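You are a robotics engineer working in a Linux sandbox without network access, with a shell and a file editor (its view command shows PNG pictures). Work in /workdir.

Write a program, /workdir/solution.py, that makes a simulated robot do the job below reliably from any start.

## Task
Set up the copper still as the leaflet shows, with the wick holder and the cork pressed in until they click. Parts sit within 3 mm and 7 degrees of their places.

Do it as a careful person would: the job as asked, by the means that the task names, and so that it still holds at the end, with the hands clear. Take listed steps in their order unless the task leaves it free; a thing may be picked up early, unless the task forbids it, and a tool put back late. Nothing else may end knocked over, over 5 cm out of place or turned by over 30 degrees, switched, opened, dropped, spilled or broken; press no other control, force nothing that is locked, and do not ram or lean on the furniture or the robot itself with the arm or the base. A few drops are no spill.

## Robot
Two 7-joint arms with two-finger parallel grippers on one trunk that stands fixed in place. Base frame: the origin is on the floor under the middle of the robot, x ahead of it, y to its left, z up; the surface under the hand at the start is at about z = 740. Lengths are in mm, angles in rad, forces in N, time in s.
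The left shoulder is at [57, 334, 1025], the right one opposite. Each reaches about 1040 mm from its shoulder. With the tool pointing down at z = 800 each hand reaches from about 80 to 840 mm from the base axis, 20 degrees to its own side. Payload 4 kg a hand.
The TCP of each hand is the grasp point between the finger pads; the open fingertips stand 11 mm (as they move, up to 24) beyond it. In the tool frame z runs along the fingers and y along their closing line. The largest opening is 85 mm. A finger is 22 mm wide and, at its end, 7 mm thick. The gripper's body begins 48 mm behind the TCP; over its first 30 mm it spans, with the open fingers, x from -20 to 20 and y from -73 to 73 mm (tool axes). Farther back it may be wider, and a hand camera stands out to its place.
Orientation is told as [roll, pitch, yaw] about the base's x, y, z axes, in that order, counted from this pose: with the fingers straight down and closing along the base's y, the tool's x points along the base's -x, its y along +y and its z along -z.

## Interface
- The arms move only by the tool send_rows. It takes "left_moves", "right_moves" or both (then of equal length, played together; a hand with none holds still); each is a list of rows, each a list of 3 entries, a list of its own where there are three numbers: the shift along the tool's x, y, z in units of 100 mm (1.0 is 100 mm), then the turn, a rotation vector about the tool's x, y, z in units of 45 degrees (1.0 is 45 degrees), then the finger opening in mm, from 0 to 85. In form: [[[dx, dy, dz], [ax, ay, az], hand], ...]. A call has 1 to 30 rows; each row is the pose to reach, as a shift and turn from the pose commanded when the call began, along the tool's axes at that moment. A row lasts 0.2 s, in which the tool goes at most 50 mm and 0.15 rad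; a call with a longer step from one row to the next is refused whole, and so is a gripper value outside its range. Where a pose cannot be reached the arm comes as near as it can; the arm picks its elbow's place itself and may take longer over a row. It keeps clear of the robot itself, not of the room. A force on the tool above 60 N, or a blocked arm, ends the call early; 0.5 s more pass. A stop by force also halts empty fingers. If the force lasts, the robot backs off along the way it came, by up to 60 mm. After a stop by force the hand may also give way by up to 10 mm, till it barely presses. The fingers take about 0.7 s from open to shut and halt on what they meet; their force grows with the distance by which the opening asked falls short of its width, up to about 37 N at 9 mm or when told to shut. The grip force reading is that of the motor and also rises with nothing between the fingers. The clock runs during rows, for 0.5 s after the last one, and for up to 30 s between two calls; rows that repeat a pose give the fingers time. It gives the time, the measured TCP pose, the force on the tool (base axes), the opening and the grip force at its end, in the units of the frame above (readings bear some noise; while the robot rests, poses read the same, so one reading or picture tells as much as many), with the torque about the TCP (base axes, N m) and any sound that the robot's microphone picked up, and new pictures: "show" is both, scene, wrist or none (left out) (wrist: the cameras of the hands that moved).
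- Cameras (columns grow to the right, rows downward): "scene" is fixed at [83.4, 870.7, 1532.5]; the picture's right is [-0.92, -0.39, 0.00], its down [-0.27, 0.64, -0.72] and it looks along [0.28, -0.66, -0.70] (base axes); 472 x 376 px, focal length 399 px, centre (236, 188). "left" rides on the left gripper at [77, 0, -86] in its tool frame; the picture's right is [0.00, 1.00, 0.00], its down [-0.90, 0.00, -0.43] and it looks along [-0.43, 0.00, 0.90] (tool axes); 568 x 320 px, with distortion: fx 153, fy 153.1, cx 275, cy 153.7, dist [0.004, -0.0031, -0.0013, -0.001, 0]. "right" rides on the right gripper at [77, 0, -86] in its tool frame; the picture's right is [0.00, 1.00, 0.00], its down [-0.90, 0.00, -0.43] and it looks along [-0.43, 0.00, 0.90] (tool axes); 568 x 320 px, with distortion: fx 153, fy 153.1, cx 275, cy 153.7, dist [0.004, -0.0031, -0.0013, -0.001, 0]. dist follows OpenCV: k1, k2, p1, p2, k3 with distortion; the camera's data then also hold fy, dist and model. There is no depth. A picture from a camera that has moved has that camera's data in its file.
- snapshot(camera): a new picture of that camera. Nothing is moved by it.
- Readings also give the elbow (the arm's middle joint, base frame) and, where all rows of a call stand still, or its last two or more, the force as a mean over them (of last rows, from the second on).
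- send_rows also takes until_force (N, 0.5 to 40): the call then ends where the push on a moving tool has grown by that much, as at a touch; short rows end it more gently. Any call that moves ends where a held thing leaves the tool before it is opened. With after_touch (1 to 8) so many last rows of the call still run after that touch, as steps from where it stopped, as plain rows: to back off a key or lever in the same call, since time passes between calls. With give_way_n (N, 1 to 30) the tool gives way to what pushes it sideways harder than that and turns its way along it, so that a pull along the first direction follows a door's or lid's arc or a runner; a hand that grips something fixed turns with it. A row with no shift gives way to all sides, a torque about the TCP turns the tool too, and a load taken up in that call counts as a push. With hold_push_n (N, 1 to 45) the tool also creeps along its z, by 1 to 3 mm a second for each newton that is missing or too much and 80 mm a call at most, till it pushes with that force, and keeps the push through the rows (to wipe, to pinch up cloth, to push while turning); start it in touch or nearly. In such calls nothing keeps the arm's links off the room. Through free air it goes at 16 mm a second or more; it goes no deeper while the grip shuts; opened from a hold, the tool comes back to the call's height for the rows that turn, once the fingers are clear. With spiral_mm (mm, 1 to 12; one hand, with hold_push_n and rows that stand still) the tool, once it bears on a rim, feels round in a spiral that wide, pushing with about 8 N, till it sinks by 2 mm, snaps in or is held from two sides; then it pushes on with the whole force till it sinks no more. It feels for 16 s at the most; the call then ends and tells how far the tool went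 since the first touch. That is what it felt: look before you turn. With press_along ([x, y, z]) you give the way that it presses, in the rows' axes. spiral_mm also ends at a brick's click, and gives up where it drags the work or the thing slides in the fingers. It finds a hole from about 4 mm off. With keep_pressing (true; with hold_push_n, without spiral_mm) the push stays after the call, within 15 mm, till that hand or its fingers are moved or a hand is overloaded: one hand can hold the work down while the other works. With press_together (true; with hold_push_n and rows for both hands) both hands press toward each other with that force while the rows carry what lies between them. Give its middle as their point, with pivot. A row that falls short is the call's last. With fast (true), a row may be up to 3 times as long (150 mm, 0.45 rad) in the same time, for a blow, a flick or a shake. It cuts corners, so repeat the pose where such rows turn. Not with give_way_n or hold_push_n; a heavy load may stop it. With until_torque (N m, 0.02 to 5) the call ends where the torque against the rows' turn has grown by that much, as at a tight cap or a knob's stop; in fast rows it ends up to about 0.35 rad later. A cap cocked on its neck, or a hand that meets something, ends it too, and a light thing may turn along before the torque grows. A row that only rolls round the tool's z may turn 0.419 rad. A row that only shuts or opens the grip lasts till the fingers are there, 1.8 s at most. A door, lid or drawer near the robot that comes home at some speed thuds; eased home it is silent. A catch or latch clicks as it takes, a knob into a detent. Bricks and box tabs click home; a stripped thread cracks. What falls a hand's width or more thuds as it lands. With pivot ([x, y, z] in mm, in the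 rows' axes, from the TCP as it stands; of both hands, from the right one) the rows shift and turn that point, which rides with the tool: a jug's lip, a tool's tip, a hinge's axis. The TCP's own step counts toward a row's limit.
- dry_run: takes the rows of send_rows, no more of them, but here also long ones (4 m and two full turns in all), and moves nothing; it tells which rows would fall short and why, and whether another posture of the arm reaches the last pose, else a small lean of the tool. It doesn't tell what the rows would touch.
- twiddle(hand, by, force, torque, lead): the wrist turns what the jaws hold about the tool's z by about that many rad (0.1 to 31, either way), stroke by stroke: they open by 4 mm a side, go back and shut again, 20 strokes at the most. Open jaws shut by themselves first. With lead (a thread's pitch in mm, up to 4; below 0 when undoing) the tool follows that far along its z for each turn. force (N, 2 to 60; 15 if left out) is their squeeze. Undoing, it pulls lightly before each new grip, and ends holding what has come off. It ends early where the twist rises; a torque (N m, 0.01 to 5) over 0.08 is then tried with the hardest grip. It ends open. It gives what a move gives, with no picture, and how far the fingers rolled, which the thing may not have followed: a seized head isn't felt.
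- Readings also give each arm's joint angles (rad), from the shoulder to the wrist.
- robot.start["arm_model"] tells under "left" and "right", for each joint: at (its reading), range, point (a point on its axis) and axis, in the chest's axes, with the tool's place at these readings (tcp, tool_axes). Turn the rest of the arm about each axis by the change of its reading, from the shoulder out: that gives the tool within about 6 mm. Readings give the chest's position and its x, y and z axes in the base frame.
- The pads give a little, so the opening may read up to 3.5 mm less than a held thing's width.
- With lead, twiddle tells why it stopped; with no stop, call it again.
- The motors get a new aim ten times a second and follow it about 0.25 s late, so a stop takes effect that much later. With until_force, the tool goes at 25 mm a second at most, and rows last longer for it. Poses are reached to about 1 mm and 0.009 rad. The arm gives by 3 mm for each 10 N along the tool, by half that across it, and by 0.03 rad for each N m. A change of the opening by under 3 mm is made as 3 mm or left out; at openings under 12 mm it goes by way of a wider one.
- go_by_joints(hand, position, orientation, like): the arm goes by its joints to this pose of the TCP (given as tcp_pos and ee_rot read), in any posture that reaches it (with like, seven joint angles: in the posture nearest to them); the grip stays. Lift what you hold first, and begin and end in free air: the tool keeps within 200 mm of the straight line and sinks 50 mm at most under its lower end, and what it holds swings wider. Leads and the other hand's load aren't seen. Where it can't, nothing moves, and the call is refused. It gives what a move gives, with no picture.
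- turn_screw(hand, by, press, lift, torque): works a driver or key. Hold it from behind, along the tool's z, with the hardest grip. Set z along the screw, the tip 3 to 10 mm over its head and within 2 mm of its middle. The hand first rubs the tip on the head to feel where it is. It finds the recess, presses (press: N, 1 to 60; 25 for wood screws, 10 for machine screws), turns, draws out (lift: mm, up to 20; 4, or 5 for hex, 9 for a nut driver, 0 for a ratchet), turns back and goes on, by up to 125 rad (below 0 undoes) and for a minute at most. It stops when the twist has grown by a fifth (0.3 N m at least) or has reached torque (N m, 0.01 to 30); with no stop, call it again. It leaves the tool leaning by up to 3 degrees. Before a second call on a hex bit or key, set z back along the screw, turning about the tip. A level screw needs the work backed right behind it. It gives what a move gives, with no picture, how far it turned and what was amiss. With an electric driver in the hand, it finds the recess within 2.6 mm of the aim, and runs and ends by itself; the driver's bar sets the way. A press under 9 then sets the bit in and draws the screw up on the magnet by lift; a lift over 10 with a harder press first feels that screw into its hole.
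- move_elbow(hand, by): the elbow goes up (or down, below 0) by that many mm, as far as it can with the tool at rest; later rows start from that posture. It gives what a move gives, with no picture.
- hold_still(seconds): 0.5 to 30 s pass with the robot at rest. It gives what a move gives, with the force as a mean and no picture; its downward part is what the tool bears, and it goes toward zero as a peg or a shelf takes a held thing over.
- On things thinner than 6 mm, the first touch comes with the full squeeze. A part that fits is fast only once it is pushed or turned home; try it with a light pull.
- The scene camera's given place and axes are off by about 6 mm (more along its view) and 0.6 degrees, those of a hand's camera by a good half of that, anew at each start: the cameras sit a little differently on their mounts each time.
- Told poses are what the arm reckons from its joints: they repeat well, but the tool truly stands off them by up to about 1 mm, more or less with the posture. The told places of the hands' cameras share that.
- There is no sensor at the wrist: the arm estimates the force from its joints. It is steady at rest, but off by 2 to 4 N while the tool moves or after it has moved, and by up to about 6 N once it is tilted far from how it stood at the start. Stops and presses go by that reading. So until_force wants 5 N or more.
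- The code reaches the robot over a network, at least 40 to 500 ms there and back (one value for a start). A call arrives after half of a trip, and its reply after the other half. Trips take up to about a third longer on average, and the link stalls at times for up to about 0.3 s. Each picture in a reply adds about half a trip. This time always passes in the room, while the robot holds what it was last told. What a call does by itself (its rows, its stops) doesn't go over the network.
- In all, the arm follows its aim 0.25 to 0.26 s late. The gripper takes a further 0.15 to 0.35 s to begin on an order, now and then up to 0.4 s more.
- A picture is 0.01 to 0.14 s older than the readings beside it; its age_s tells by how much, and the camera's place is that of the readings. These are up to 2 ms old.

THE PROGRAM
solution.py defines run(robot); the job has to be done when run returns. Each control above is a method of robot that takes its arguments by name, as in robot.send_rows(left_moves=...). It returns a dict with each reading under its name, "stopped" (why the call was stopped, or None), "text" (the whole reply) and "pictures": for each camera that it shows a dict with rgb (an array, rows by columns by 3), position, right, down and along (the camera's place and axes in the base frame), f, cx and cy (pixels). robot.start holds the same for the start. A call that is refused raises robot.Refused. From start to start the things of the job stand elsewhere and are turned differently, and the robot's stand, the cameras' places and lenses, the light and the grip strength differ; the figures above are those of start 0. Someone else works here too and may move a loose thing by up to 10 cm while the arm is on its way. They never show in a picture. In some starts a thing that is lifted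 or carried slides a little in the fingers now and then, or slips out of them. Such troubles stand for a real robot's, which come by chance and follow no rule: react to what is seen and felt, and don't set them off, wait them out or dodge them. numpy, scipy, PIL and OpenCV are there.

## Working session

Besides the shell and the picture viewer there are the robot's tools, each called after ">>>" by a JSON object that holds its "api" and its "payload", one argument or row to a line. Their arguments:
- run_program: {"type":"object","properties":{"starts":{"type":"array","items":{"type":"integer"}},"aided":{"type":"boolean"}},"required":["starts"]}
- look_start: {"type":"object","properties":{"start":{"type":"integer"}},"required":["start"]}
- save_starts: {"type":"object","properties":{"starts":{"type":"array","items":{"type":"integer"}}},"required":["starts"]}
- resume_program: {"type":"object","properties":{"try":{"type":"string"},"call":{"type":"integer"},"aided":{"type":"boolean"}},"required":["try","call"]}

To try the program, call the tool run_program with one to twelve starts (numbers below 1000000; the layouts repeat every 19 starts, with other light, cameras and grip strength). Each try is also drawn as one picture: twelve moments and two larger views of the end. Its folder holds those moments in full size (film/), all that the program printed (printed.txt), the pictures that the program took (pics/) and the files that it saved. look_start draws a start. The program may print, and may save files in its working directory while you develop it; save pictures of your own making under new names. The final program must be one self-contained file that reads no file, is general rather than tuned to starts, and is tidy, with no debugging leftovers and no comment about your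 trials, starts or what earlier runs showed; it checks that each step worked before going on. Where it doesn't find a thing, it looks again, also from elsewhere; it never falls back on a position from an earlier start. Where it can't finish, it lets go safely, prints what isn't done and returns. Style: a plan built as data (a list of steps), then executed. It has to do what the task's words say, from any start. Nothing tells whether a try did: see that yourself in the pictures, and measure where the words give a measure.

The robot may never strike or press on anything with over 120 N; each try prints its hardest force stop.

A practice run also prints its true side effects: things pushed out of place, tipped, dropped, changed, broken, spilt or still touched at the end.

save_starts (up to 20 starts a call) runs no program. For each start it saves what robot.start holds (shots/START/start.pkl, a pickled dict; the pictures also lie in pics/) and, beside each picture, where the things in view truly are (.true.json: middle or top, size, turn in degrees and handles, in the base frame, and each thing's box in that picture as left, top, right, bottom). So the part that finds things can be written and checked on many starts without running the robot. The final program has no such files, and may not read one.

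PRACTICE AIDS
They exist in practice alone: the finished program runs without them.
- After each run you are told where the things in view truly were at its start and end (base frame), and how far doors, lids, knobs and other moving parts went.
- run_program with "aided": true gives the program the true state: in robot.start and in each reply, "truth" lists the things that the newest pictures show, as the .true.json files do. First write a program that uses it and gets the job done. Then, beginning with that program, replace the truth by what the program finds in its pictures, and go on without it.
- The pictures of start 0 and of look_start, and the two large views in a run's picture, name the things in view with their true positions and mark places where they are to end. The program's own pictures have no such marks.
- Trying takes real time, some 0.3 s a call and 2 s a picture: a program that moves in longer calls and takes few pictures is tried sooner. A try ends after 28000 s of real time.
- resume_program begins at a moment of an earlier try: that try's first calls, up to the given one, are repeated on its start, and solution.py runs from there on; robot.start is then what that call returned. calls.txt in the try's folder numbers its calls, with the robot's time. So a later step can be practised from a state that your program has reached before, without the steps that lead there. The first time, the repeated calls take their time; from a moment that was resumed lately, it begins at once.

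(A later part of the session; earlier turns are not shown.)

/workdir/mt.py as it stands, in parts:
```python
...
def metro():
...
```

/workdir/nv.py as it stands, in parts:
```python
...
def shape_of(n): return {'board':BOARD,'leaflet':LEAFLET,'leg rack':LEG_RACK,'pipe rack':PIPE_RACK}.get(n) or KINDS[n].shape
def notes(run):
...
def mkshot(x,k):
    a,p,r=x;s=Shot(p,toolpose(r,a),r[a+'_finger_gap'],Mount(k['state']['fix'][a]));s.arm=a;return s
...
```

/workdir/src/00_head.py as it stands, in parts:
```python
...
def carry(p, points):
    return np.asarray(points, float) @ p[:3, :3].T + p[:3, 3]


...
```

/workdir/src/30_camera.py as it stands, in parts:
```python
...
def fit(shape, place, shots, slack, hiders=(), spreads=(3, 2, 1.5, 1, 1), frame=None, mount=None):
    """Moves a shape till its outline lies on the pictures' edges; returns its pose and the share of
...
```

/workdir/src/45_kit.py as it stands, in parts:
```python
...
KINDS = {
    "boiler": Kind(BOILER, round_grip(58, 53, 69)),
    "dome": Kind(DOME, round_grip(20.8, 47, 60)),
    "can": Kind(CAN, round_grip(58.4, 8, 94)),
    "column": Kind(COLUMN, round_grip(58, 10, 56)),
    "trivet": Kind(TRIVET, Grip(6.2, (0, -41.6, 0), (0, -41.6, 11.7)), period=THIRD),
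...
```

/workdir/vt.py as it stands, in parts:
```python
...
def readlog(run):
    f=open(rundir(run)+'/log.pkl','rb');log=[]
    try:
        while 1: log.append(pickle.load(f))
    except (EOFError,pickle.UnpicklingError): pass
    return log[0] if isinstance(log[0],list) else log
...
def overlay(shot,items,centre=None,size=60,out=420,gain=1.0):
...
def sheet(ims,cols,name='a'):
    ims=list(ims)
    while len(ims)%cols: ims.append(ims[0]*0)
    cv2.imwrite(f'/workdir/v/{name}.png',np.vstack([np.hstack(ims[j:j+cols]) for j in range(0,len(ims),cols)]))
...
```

View /workdir/v/a.png

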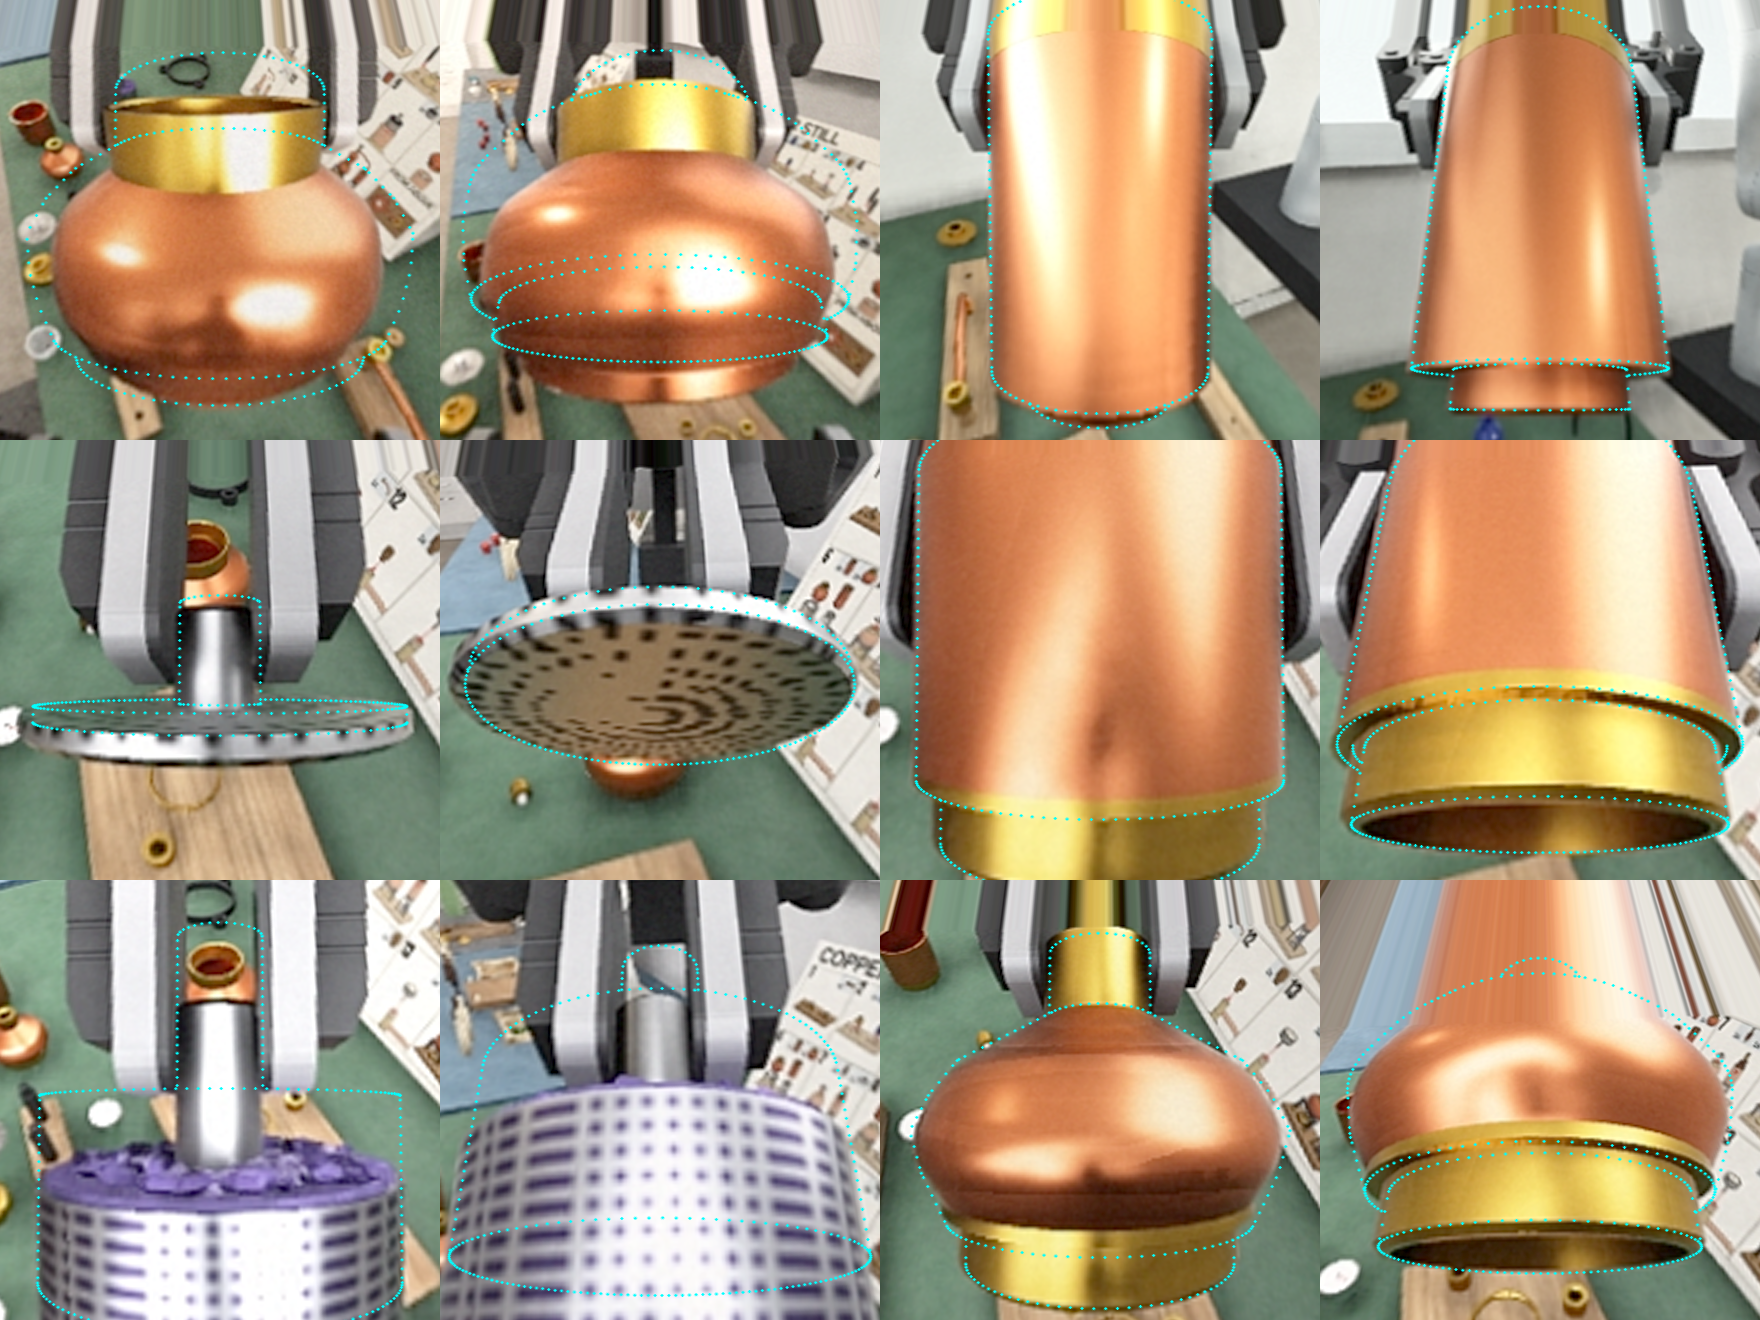

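```bash
cd /workdir && cat dev/e9.py nv.py; for k in 1016 1035 1054 1073; do echo == $k; grep -E "STEP|grip |hold|side|own|plan|TROUBLE|END" runs/014_start$k/notes.txt | cut -c1-170; done
```

```text
def present(c,name):
    thing=c.room.things[name];note('STEP',name)
    def plan(hands):
        s=Site(c.room,thing,thing.pose);return plan_transfer(hands,s,s,14)
    p=plan(c.nearest(thing.middle)[:1]) or plan(c.hands);h=p.hand;v=h.other
    c.locate(h,thing,heading_of(p.start.place@p.hold.tool));p=plan([h]);c.pick(thing,p)
    back=h.aim;lying=tilt_of(p.start.place)>1
    up=pose(rotation=turn(turn_vector(h.hold[:3,:3]@tool_axes(0))*(0,1,0)))@pose(rotation=tool_axes(0)) if not lying else pose(rotation=turn([0,np.pi/2+np.arctan2(-h.hold[2,2]*np.sign(h.hold[0,2]),abs(h.hold[0,2])),0]))@pose(rotation=tool_axes(0))
    up[:3,3]=carry(h.hold,thing.shape.middle)
    def view(P,elev,side,d=1,off=-.1,dy=0):
        yaw=dy+side;st=-(np.pi/2-elev);axes=tool_axes(yaw,st+off);line=turn(UP*yaw)@(np.sin(st),0,-np.cos(st))
        return P@up@pose(-d*(38+1.3*thing.shape.reach)*line-axes@CAMERA_AT,axes)
    VIEWS=((0.0,0),(-.45,0),(.3,0),(-.1,.6));rng=np.random.default_rng(0);C=[]
    for i in range(700):
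        P=pose(rng.uniform((330,-150,900),(600,150,1150)),tool_axes(rng.uniform(0,6.3),rng.uniform(-1.5,1.5)))
        e=h.ease(h.chain.posture(P))
        if e>.25 and h.clearance(P,h.boxes())>15: C.append((sum(min(.3,max(0,v.chain.leeway(v.chain.posture(view(P,*w))))) for w in VIEWS)-.02*abs(np.pi-tilt_of(P)),P))
    for _,P in sorted(C,key=first)[::-1]:
        if h.route(P,20): break
    h.travel(P);note('pres',name,show=[(name,h.pose@h.hold)],shots=0);sh=h.look();note('own',name,show=[(name,h.pose@h.hold)],holder=(h.name,h.pose,h.hold))
    keep=h.parked;sp=h.chain.spine(h.reading('joint angles'))
    h.parked=Obstacle(np.vstack([np.linspace(a,b,12) for a,b in zip(sp,sp[1:])]),55)
    pts=carry(h.pose,np.vstack([skin(*b,8) for b in h.boxes()]));T=Thing('tmp',thing.shape,h.pose@h.hold);T.body=Obstacle(pts);c.room.things['tmp']=T
    h.is_parked=True
    try:
        v.opening=85;v.take_turn();mid=carry(h.pose@h.hold,thing.shape.middle);boxes=v.boxes()
        for elev,side in VIEWS:
            opts=[(np.log(d)*3+abs(dy)+abs(off+.1)*.5,view(P,elev,side,d,off,dy)) for d,off,dy in itertools.product((1,1.2,1.45,1.8,2.3),(-.1,.1,-.3,.25),(0,.15,-.15,.3,-.3))]
            for _,t in sorted(opts,key=first):
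                if v.chain.in_reach(t) and v.clearance(t,boxes)>12 and v.ease(v.chain.posture(t))>.2:
                    r=v.route(t,30)
                    if r: v.follow(r);v.look();note('side',name,elev,side,int(np.linalg.norm(carry(t,CAMERA_AT)-mid)),int(np.degrees(tilt_of(P@h.hold))),show=[(name,h.pose@h.hold)],holder=(h.name,h.pose,h.hold));break
            else: note('noview',elev,side)
    finally:
        v.park();h.is_parked=False;h.parked=keep;del c.room.things['tmp']
    p.end=p.start;c.set_down(h,p)
GROUPS=[['lamp','first leg','boiler','wick holder'],['flask','funnel','can','cork'],['sieve','column','basket','dome','trivet'],['lid','thermometer','pipe','tripod','coil']]
def run(robot):
    import traceback
    t0=_time.process_time();rec=Rec(robot);c=rec.crew=Builder(rec)
    try:
        c.survey();note('END','survey cpu',round(_time.process_time()-t0),set(LOOSE)-set(c.room.things))
        if _K>=1000:
            for n in GROUPS[(_K//19)%4]: present(c,n)
        else:
            for step in PLAN: c.carry_out(step)
    except Exception as e: note('END',step.part if 'step' in dir() else '',repr(e),traceback.format_exc() if not isinstance(e,Trouble) or _K>=1000 else '')
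    note('END','cpu',round(_time.process_time()-t0),'t',rec.last['t'])
def OFFSET(): return np.zeros(3)
# python3 nv.py RUN regex [size] [from] [to] [raw]: sheet of the pictures that notes refer to
from vt import *
import re
def shape_of(n): return {'board':BOARD,'leaflet':LEAFLET,'leg rack':LEG_RACK,'pipe rack':PIPE_RACK}.get(n) or KINDS[n].shape
def notes(run):
    log=readlog(run);pics=[];out=[];n=0
    for name,k,r in log:
        if name=='note':
            out.append((n,k,pics[-3:]))
        else:
            n+=name!='start'
            for a,p in r.get('pictures',{}).items():
                if a!='scene': pics.append((a,p,r))
    return out,log
def mkshot(x,k):
    a,p,r=x;s=Shot(p,toolpose(r,a),r[a+'_finger_gap'],Mount(k['state']['fix'][a]));s.arm=a;return s
if __name__=='__main__':
    ims=[];a=sys.argv;size=float(a[3]) if len(a)>3 else 0;lo,hi=(int(a[4]),int(a[5])) if len(a)>5 else (0,9999)
    for run in a[1].split(','):
      N,log=notes(run)
      for n,k,pics in N:
        if lo<=n<=hi and re.search(a[2],k['line']) and 'show' in k:
            for x in pics[-k.get('shots',1):]:
                s=mkshot(x,k);items=[(shape_of(m),p) for m,p in k['show']];sh,p=items[0]
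                sz=size or np.clip(3.2*sh.reach*153/np.linalg.norm(s.eye-carry(p,sh.middle)),50,330)
                im=overlay(s,[] if len(a)>6 else items,carry(p,sh.middle),sz,300)
                cv2.putText(im,run[-2:]+' '+k['line'][:26],(2,12),0,.45,(255,255,255));ims.append(im)
    print(len(ims));sheet(ims[:24],min(6,len(ims)))
== 1016
77 END survey cpu 33 set()
77 STEP flask
87 grip [-0.4 -0.1  0.0] [-0.2 -0.2 -0.4] gap 0.0 [-1.1 -0.4 -0.4]
88 hold gripped 0.19 [-0.0 -0.0 -0.0] [0.0 0.0] 0.38 [ 0.9 -0.0  0.8] [-3.3  0.0] tip 1.1 gap 34.0
91 own flask
94 side flask 0.0 0 77 46
96 side flask -0.45 0 77 46
98 side flask 0.3 0 77 46
100 side flask -0.1 0.6 77 46
104 hold above 0.27 [-0.0 -0.0 -0.0] [0.0 0.0] 0.38 [ 0.1 -0.1  0.4] [-4.0  0.0] tip 1.5 gap 34.0
107 STEP funnel
113 grip [ 0.0 -0.2 -0.0] [ 0.1 -0.2 -0.1] gap 0.0 [-1.8 -2.3 -0.1]
114 hold gripped 0.62 [-0.2  0.0 -0.2] [0.1 0.0] 0.72 [-0.5  0.5 -0.4] [1.7 0.0] tip 0.9 gap 34.0
118 own funnel
121 side funnel 0.0 0 69 53
123 side funnel -0.45 0 69 53
125 side funnel 0.3 0 69 53
127 side funnel -0.1 0.6 68 53
132 hold above 0.55 [-0.5  0.2 -0.3] [0.3 0.0] 0.62 [-0.6  0.5 -1.0] [2.5 0.0] tip 1.4 gap 33.7
135 STEP can
143 grip [ 0.0 -0.0 -0.0] [ 0.0 -0.3 -0.0] gap 0.1 [-1.2 -0.7 -0.6]
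144 hold gripped 0.58 [-0.3 -0.2 -0.3] [-0.3  0.0] 0.74 [ 0.5  0.7 -2.3] [-0.6 -0.0] tip 1.9 gap 58.5
147 own can
150 side can 0.0 0 110 39
152 side can -0.45 0 110 39
154 side can 0.3 0 110 39
156 side can -0.1 0.6 110 39
160 hold above 0.56 [-0.6 -0.1 -0.6] [-0.3  0.0] 0.74 [ 0.2  0.5 -2.7] [-0.4 -0.0] tip 2.1 gap 58.5
163 STEP cork
169 grip [ 0.1 -0.1  0.5] [ 0.2 -0.1  0.3] gap -0.6 [-2.1 -0.4 -0.4]
170 hold gripped 0.36 [-0.0  0.2 -0.0] [0.0 0.0] 0.39 [-0.2  0.3 -0.1] [ 1.0 -0.0] tip 0.2 gap 18.4
174 own cork
177 side cork 0.0 0 56 60
179 side cork -0.45 0 56 60
181 side cork 0.3 0 56 60
183 side cork -0.1 0.6 56 60
188 hold above 0.32 [-0.1  0.1 -0.1] [0.0 0.0] 0.36 [-0.4  0.3 -0.3] [0.3 0.0] tip 0.4 gap 18.4
191 END cpu 44 t 424.2
== 1035
77 END survey cpu 35 set()
77 STEP sieve
83 grip [-0.1  0.0 -0.6] [-0.1 -0.1 -0.7] gap 0.1 [-1.7 -0.7  0.8]
84 hold gripped 0.62 [-0.2 -0.1 -0.1] [ 0.0 -0.0] 0.75 [-1.4 -0.6 -0.1] [ 0.4 -0.0] tip 1.3 gap 12.1
88 own sieve
91 side sieve 0.0 0 73 56
93 side sieve -0.45 0 73 56
95 side sieve 0.3 0 72 56
97 side sieve -0.1 0.6 73 56
102 hold above 0.62 [-0.4 -0.1 -0.2] [-0.0 -0.0] 0.75 [-1.6 -0.4  0.6] [-0.0 -0.0] tip 1.4 gap 12.1
105 STEP column
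111 grip [-0.1  0.1  0.0] [-0.1  0.1 -0.4] gap 0.0 [-0.6 -1.0  0.4]
112 hold gripped 0.9 [-0.2 -0.7 -0.2] [0.3 0.0] 0.9 [ 0.2 -0.8 -0.3] [0.9 0.0] tip 0.8 gap 58.0
115 own column
118 side column 0.0 0 90 56
120 side column -0.45 0 90 56
122 side column 0.3 0 90 56
124 side column -0.1 0.6 90 56
128 hold above 0.92 [-0.3  0.2 -0.3] [0.5 0.0] 0.93 [ 0.0  0.2 -0.6] [0.8 0.0] tip 0.7 gap 58.0
131 STEP basket
137 grip [ 0.3 -0.5  0.5] [ 0.2 -0.5  0.5] gap 0.1 [-1.6 -0.1  1.5]
138 hold gripped 0.54 [-0.0 -0.4 -0.1] [ 0.0 -0.0] 0.72 [-1.4 -0.2 -0.3] [-4.8 -0.0] tip 4.4 gap 12.1
141 own basket
144 side basket 0.0 0 81 55
146 side basket -0.45 0 81 55
148 side basket 0.3 0 81 55
150 side basket -0.1 0.6 81 55
154 hold above 0.5 [-0.1 -0.4 -0.1] [ 0.0 -0.0] 0.49 [ 0.5 -0.3  0.5] [-2.5  0.0] tip 1.1 gap 12.1
158 STEP dome
164 grip [0.2 0.1 0.1] [0.3 0.2 0.0] gap -0.1 [ 0.0 -0.2  0.2]
165 hold gripped 0.72 [-0.2 -0.4 -0.1] [0.1 0.0] 0.76 [-0.8 -0.3  0.3] [0.7 0.0] tip 0.3 gap 20.7
168 own dome
171 side dome 0.0 0 89 56
173 side dome -0.45 0 89 56
175 side dome 0.3 0 89 56
177 side dome -0.1 0.6 89 56
181 hold above 0.77 [-0.2  0.2 -0.1] [0.1 0.0] 0.83 [-1.0  0.0  1.4] [ 2.6 -0.0] tip 1.7 gap 20.4
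184 STEP trivet
190 grip [-0.0  0.4 -0.1] [-0.0  0.4  0.0] gap -0.9 [-2.0 -1.2  0.5]
191 hold gripped 0.46 [-0.2  0.2 -0.1] [0.1 0.1] 0.5 [ 0.1 -0.3 -1.5] [2.0 0.3] tip 1.5 gap 5.3
194 own trivet
197 side trivet 0.0 0 125 69
199 side trivet -0.45 0 125 69
201 side trivet 0.3 0 124 69
203 side trivet -0.1 0.6 125 69
207 hold above 0.44 [-0.2 -0.1 -0.1] [0.2 0.2] 0.48 [-1.7 -0.1  0.1] [-0.7 -2.0] tip 0.2 gap 5.3
210 END cpu 49 t 355.1
== 1054
77 END survey cpu 34 set()
77 STEP lid
87 grip [-0.3  0.0  0.6] [-0.4  0.1 -0.1] gap -0.2 [ 0.2 -2.0  2.8]
88 hold gripped 0.79 [-0.3 -0.8 -0.2] [-0.0 -0.0] 0.83 [-0.1 -0.8 -1.3] [-2.0  0.0] tip 1.2 gap 27.4
91 own lid
94 side lid 0.0 0 76 60
96 side lid -0.45 0 76 60
98 side lid 0.3 0 76 60
100 side lid -0.1 0.6 77 60
104 hold above 0.8 [-0.5 -0.1 -0.4] [-0.0 -0.0] 0.83 [-0.4 -0.1 -1.2] [-2.4 -0.0] tip 1.0 gap 27.4
107 STEP thermometer
116 grip [0.2 0.3 0.3] [0.3 0.4 0.1] gap 0.3 [-0.1  0.1  1.5]
117 hold gripped 0.41 [-0.1 -1.0 -0.1] [0.0 0.0] 0.87 [-1.4  0.1 -1.1] [-1.5 -0.0] tip 2.4 gap 29.5
120 own thermometer
123 side thermometer 0.0 0 66 61
125 side thermometer -0.45 0 66 61
127 side thermometer 0.3 0 66 61
129 side thermometer -0.1 0.6 66 61
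133 hold above 0.52 [-0.2 -0.3 -0.2] [0.1 0.0] 0.86 [-1.2  0.6 -0.9] [-1.7  0.0] tip 2.0 gap 29.5
136 STEP pipe
145 grip [-0.1 -0.1 -0.2] [-0.2 -0.1 -0.2] gap 0.4 [ 0.9 -2.2  3.9]
146 hold gripped 0.6 [0.2 0.5 0.0] [-0.1  0.1] 0.66 [0.2 0.4 0.5] [-1.5  0.1] tip 1.2 gap 10.4
150 own pipe
153 side pipe 0.0 0 144 50
155 side pipe -0.45 0 144 50
157 side pipe 0.3 0 144 50
159 side pipe -0.1 0.6 145 50
164 hold above 0.62 [0.5 0.3 0.1] [-0.4 -0.3] 0.65 [0.7 0.3 0.6] [-0.4 -0.2] tip 0.5 gap 10.4
167 STEP tripod
173 grip [ 0.0  0.0 -0.4] [-0.1  0.2 -0.1] gap -1.0 [-0.3 -1.2  2.9]
174 hold gripped 0.7 [-0.0 -0.6 -0.2] [-0.0 -0.2] 0.72 [ 1.0 -0.6 -1.6] [-0.1 -0.3] tip 1.6 gap 55.4
177 own tripod
180 side tripod 0.0 0 121 53
182 side tripod -0.45 0 121 53
184 side tripod 0.3 0 121 53
186 side tripod -0.1 0.6 122 53
190 hold above 0.7 [-0.1  0.2 -0.5] [ 0.0 -0.4] 0.73 [ 0.6  0.2 -1.7] [ 0.1 -0.4] tip 1.5 gap 55.4
193 STEP coil
199 grip [ 0.1 -0.3 -0.4] [ 0.1 -0.2 -0.6] gap 0.4 [-0.8 -1.7  4.0]
200 hold gripped 0.46 [-0.1  0.1 -0.0] [ 0.0 -0.0] 0.78 [-1.1 -0.3 -0.7] [ 0.1 -0.0] tip 1.2 gap 18.0
204 own coil
209 side coil 0.0 0 120 13
211 side coil -0.45 0 120 13
213 side coil 0.3 0 277 13
219 hold above 0.54 [-0.1 -0.1 -0.1] [ 0.0 -0.0] 0.79 [-1.1 -0.4 -0.8] [-0.7 -0.0] tip 2.5 gap 18.0
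222 END cpu 48 t 432.3
== 1073
77 END survey cpu 33 set()
77 STEP lamp
83 grip [-0.1 -0.2  0.6] [-0.2  0.0  0.3] gap -0.5 [1.0 1.0 0.4]
84 hold gripped 0.53 [-0.1 -0.7 -0.1] [0.0 0.0] 0.68 [ 1.8 -1.3 -3.3] [1.9 0.0] tip 4.0 gap 43.5
88 own lamp
91 side lamp 0.0 0 71 61
93 side lamp -0.45 0 71 61
95 side lamp 0.3 0 72 61
97 side lamp -0.1 0.6 71 61
101 hold above 0.7 [-0.5 -0.3 -0.3] [0.2 0.0] 0.71 [ 1.2 -0.3 -2.5] [-0.7  0.0] tip 2.6 gap 43.5
104 STEP first leg
110 grip [0.1 0.6 0.8] [0.1 0.7 0.7] gap -0.1 [-0.4  0.4  0.9]
111 hold gripped 0.63 [-0.0 -0.1 -0.0] [-0.0 -0.0] 0.82 [-0.3 -0.1 -0.2] [-0.8 -0.0] tip 0.8 gap 14.7
115 own first leg
118 side first leg 0.0 0 79 56
120 side first leg -0.45 0 78 56
122 side first leg 0.3 0 79 56
124 side first leg -0.1 0.6 79 56
129 hold above 0.79 [-0.0 -0.9 -0.0] [-0.0 -0.0] 0.83 [-0.2 -0.9 -0.1] [-1.0 -0.0] tip 0.8 gap 14.7
132 STEP boiler
138 grip [-0.1  0.2  0.2] [-0.3  0.7  0.1] gap -0.1 [-0.2  0.8 -1.1]
139 hold gripped 0.7 [-0.3 -1.2 -0.3] [-0.1 -0.0] 0.68 [-0.3 -1.3 -0.1] [1.0 0.0] tip 1.3 gap 57.9
142 own boiler
145 side boiler 0.0 0 105 55
147 side boiler -0.45 0 105 55
149 side boiler 0.3 0 105 55
151 side boiler -0.1 0.6 105 55
155 hold above 0.33 [-0.5 -0.1 -0.4] [-0.2 -0.0] 0.34 [-0.9  0.1  0.3] [-3.6 -0.0] tip 4.2 gap 57.3
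159 STEP wick holder
161 sight wick holder 0.66 [ 1.1  2.0 -0.5] 1.7
165 grip [ 0.4 -0.3 -0.8] [ 0.4 -0.3 -0.8] gap 0.5 [-0.9 -0.3 -0.7]
166 hold gripped 0.47 [-0.0 -0.3 -0.0] [ 0.0 -0.0] 0.71 [-0.8 -0.5 -0.3] [ 5.1 -0.0] tip 1.1 gap 17.9
169 pres wick holder
170 own wick holder
174 side wick holder 0.0 0 100 25
176 side wick holder -0.45 0 56 25
181 hold above 0.43 [-0.1 -0.3 -0.0] [ 0.0 -0.0] 0.73 [-1.0 -0.2 -0.6] [ 3.6 -0.0] tip 0.9 gap 17.9
184 END cpu 47 t 348.1
```

```bash
cd /workdir && cat > t30.py <<'E'
from nv import *
ims=[]
for run,lo,hi in (('014_start1073',138,156),('014_start1035',137,155),('014_start1035',83,103)):
    N,log=notes(run)
    for n,k,pics in N:
        if lo<=n<=hi and k['what'] in('hold','own'):
            s=mkshot(pics[-1],k);name,p=k['show'][0];p=k.get('expect',p);sh=shape_of(name)
            sz=np.clip(3.2*sh.reach*153/np.linalg.norm(s.eye-carry(p,sh.middle)),50,330)
            im=overlay(s,[(sh,p)],carry(p,sh.middle),sz,400);cv2.putText(im,k['line'][:26],(2,12),0,.45,(255,255,255));ims.append(im)
sheet(ims,3)
E
python3 t30.py
```

```text
(no output)
```

View /workdir/v/a.png

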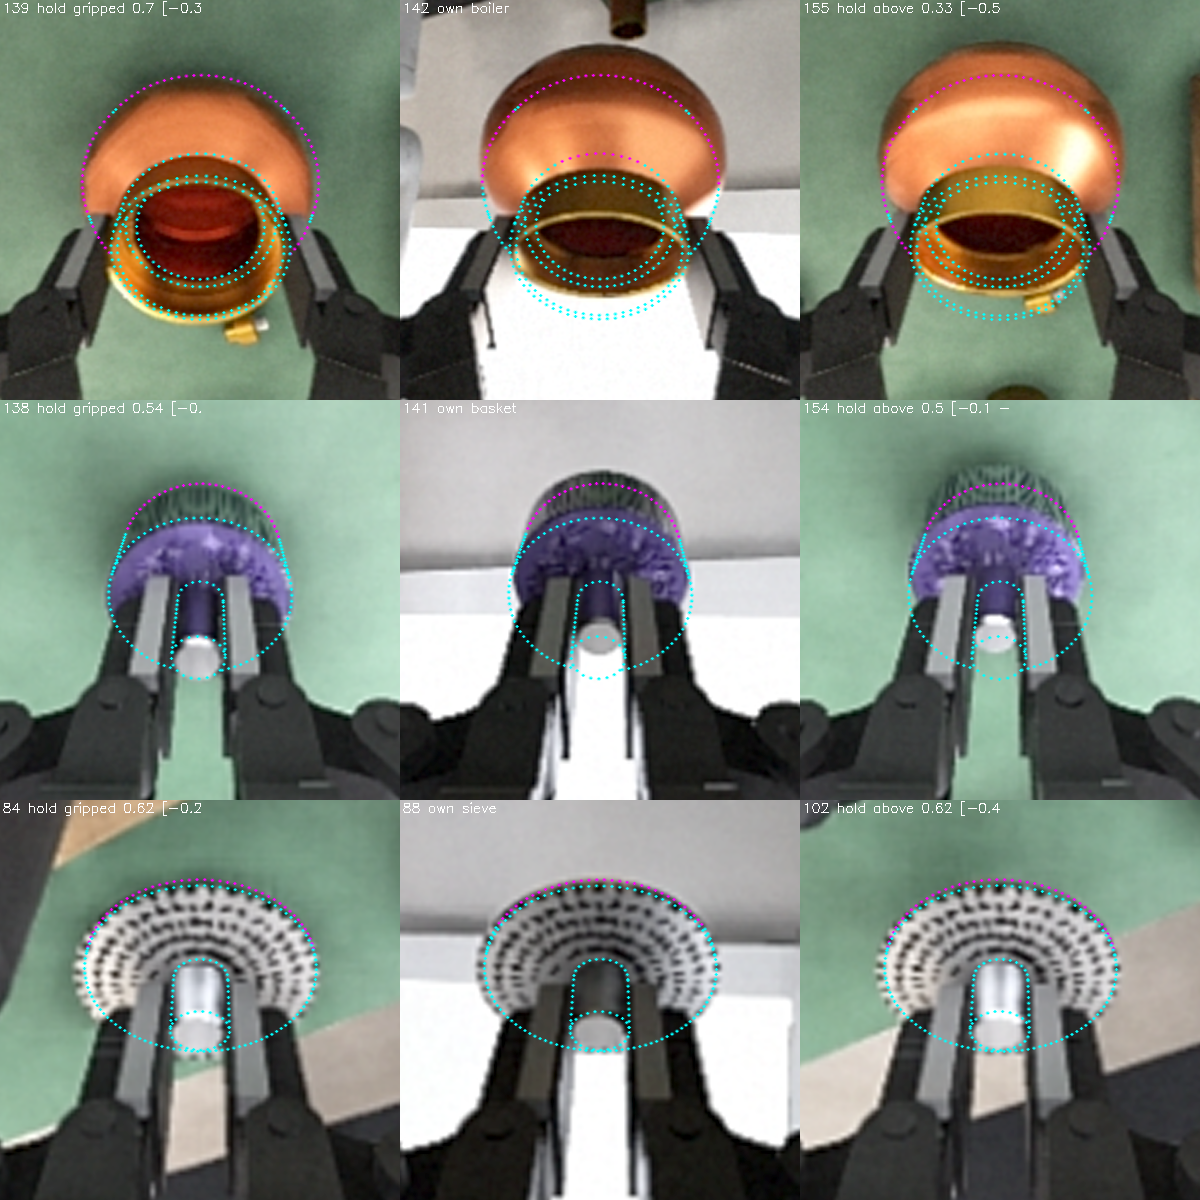

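```bash
cd /workdir && python3 mt.py 01 trivet lid thermometer pipe tripod coil
```

```text
trivet 0.54 [-0.85 -0.87 -1.55] [-1.2  -0.24  1.45] 5.3
lid 0.48 [0.55 0.22 0.78] [-0.06  0.16  0.  ] 27.4
thermometer 0.29 [-0.82  0.86  1.62] [1.47 4.96 0.  ] 29.5
pipe 0.56 [ 1.94 -1.12 -1.48] [-0.14 -0.01  0.24] 10.4
tripod 0.69 [ 0.48 -2.23  3.9 ] [-1.63 -0.37 -0.28] 55.4
coil 0.7 [-1.45  0.51 -0.5 ] [ 0.01  0.79 -0.  ] 18.0
```

View /workdir/v/a.png

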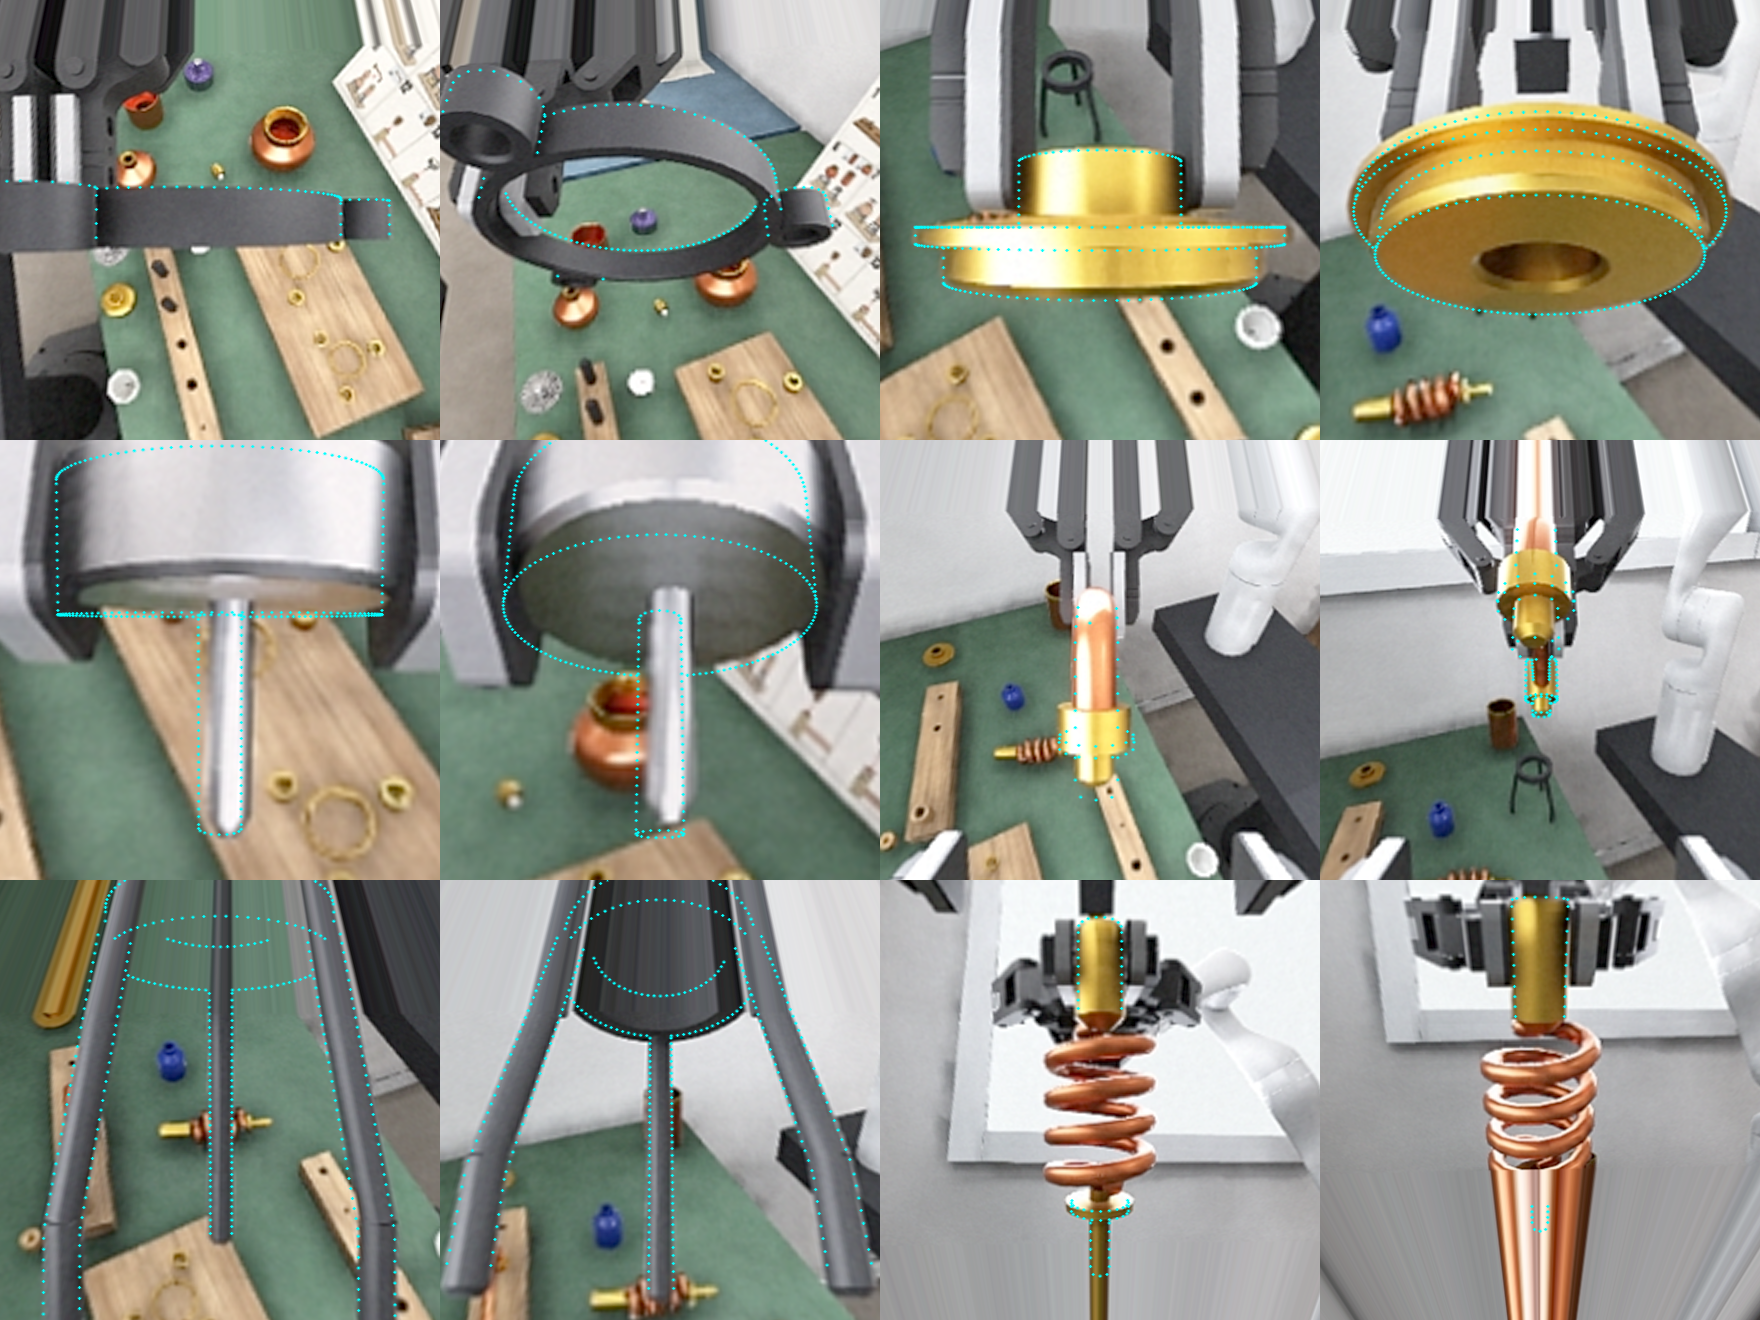

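```bash
cd /workdir && cat > t31.py <<'E'
from vt import *
import collections
S=collections.defaultdict(list)
for k in range(11,19):
    for n,kw,r in readlog(f'011_start{k}'):
        for t in r.get('truth',[]) or []:
            S[t.get('name')].append(t)
for n,l in S.items():
    print(n,l[0], set(tuple(t.get('size',())) for t in l).__len__())
E
python3 t31.py | cut -c1-260
cat > t32.py <<'E'
from mt import *
D=metro();ims=[]
for name in sys.argv[2:]:
    sh=KINDS[name].shape;V=[x for x in D[name] if x[0].what=='side']
    pl,q=fit(sh,V[0][1],[s for s,_ in V],(2,2,2,.03,.03,.03),spreads=(5,4,3,2,1.5,1))
    for i in map(int,sys.argv[1]):
        s=V[i][0];ims.append(overlay(s,[(sh,pl)],size=150,out=800))
sheet(ims,2)
E
python3 t32.py 23 pipe tripod
```

```text
still board {'name': 'still board', 'centre': [529.0, 114.0, 756.0], 'size': [270.0, 140.0, 32.0], 'yaw': -4.0, 'tilt': 0, 'foot_top_z': [740.0, 772.0]} 1
spirit lamp {'name': 'spirit lamp', 'centre': [329.0, 407.0, 753.0], 'size': [44.0, 44.0, 27.0], 'yaw': 104.0, 'tilt': 0, 'foot_top_z': [740.0, 767.0]} 1
iron leg {'name': 'iron leg', 'centre': [345.0, 266.0, 786.0], 'size': [15.0, 15.0, 64.0], 'yaw': -88.0, 'tilt': 0, 'foot_top_z': [754.0, 818.0]} 1
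trivet ring {'name': 'trivet ring', 'centre': [625.0, 538.0, 746.0], 'size': [109.0, 106.0, 12.0], 'yaw': 13.0, 'tilt': 0, 'foot_top_z': [740.0, 752.0], 'handles': [[615.0, 580.0, 746.0]]} 1
copper boiler {'name': 'copper boiler', 'centre': [656.0, 356.0, 774.0], 'size': [98.0, 98.0, 69.0], 'yaw': -11.0, 'tilt': 0, 'foot_top_z': [740.0, 809.0], 'handles': [[656.0, 356.0, 801.0]]} 1
sieve plate {'name': 'sieve plate', 'centre': [544.0, 388.0, 748.0], 'size': [52.0, 52.0, 17.0], 'yaw': -99.0, 'tilt': 0, 'foot_top_z': [740.0, 757.0]} 1
copper column {'name': 'copper column', 'centre': [461.0, 268.0, 768.0], 'size': [58.0, 58.0, 56.0], 'yaw': -68.0, 'tilt': 0, 'foot_top_z': [740.0, 796.0]} 1
lavender basket {'name': 'lavender basket', 'centre': [321.0, 499.0, 763.0], 'size': [48.0, 48.0, 46.0], 'yaw': -159.0, 'tilt': 0, 'foot_top_z': [740.0, 786.0]} 1
onion dome {'name': 'onion dome', 'centre': [438.0, 575.0, 770.0], 'size': [70.0, 70.0, 60.0], 'yaw': -12.0, 'tilt': 0, 'foot_top_z': [740.0, 800.0], 'handles': [[438.0, 575.0, 793.0]]} 1
blue flask {'name': 'blue flask', 'centre': [467.0, -32.0, 765.0], 'size': [34.0, 34.0, 50.0], 'yaw': 87.0, 'tilt': 0, 'foot_top_z': [740.0, 790.0]} 1
small funnel {'name': 'small funnel', 'centre': [276.0, -126.0, 756.0], 'size': [34.0, 34.0, 33.0], 'yaw': 122.0, 'tilt': 0, 'foot_top_z': [740.0, 773.0]} 1
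cooler tripod {'name': 'cooler tripod', 'centre': [423.0, -237.0, 786.0], 'size': [75.0, 70.0, 92.0], 'yaw': -141.0, 'tilt': 0, 'foot_top_z': [740.0, 832.0], 'handles': [[419.0, -232.0, 826.0]]} 1
cooler can {'name': 'cooler can', 'centre': [423.0, -117.0, 787.0], 'size': [59.0, 59.0, 94.0], 'yaw': 59.0, 'tilt': 0, 'foot_top_z': [740.0, 834.0]} 1
cooling coil {'name': 'cooling coil', 'centre': [683.0, -249.0, 761.0], 'size': [46.0, 46.0, 126.0], 'yaw': 163.0, 'tilt': 90, 'foot_top_z': [738.0, 784.0]} 1
cooler lid {'name': 'cooler lid', 'centre': [335.0, -400.0, 750.0], 'size': [59.0, 59.0, 19.0], 'yaw': 107.0, 'tilt': 0, 'foot_top_z': [740.0, 759.0]} 1
swan neck pipe {'name': 'swan neck pipe', 'centre': [718.0, -338.0, 790.0], 'size': [153.0, 20.0, 58.0], 'yaw': -98.0, 'tilt': 0, 'foot_top_z': [761.0, 819.0]} 1
```

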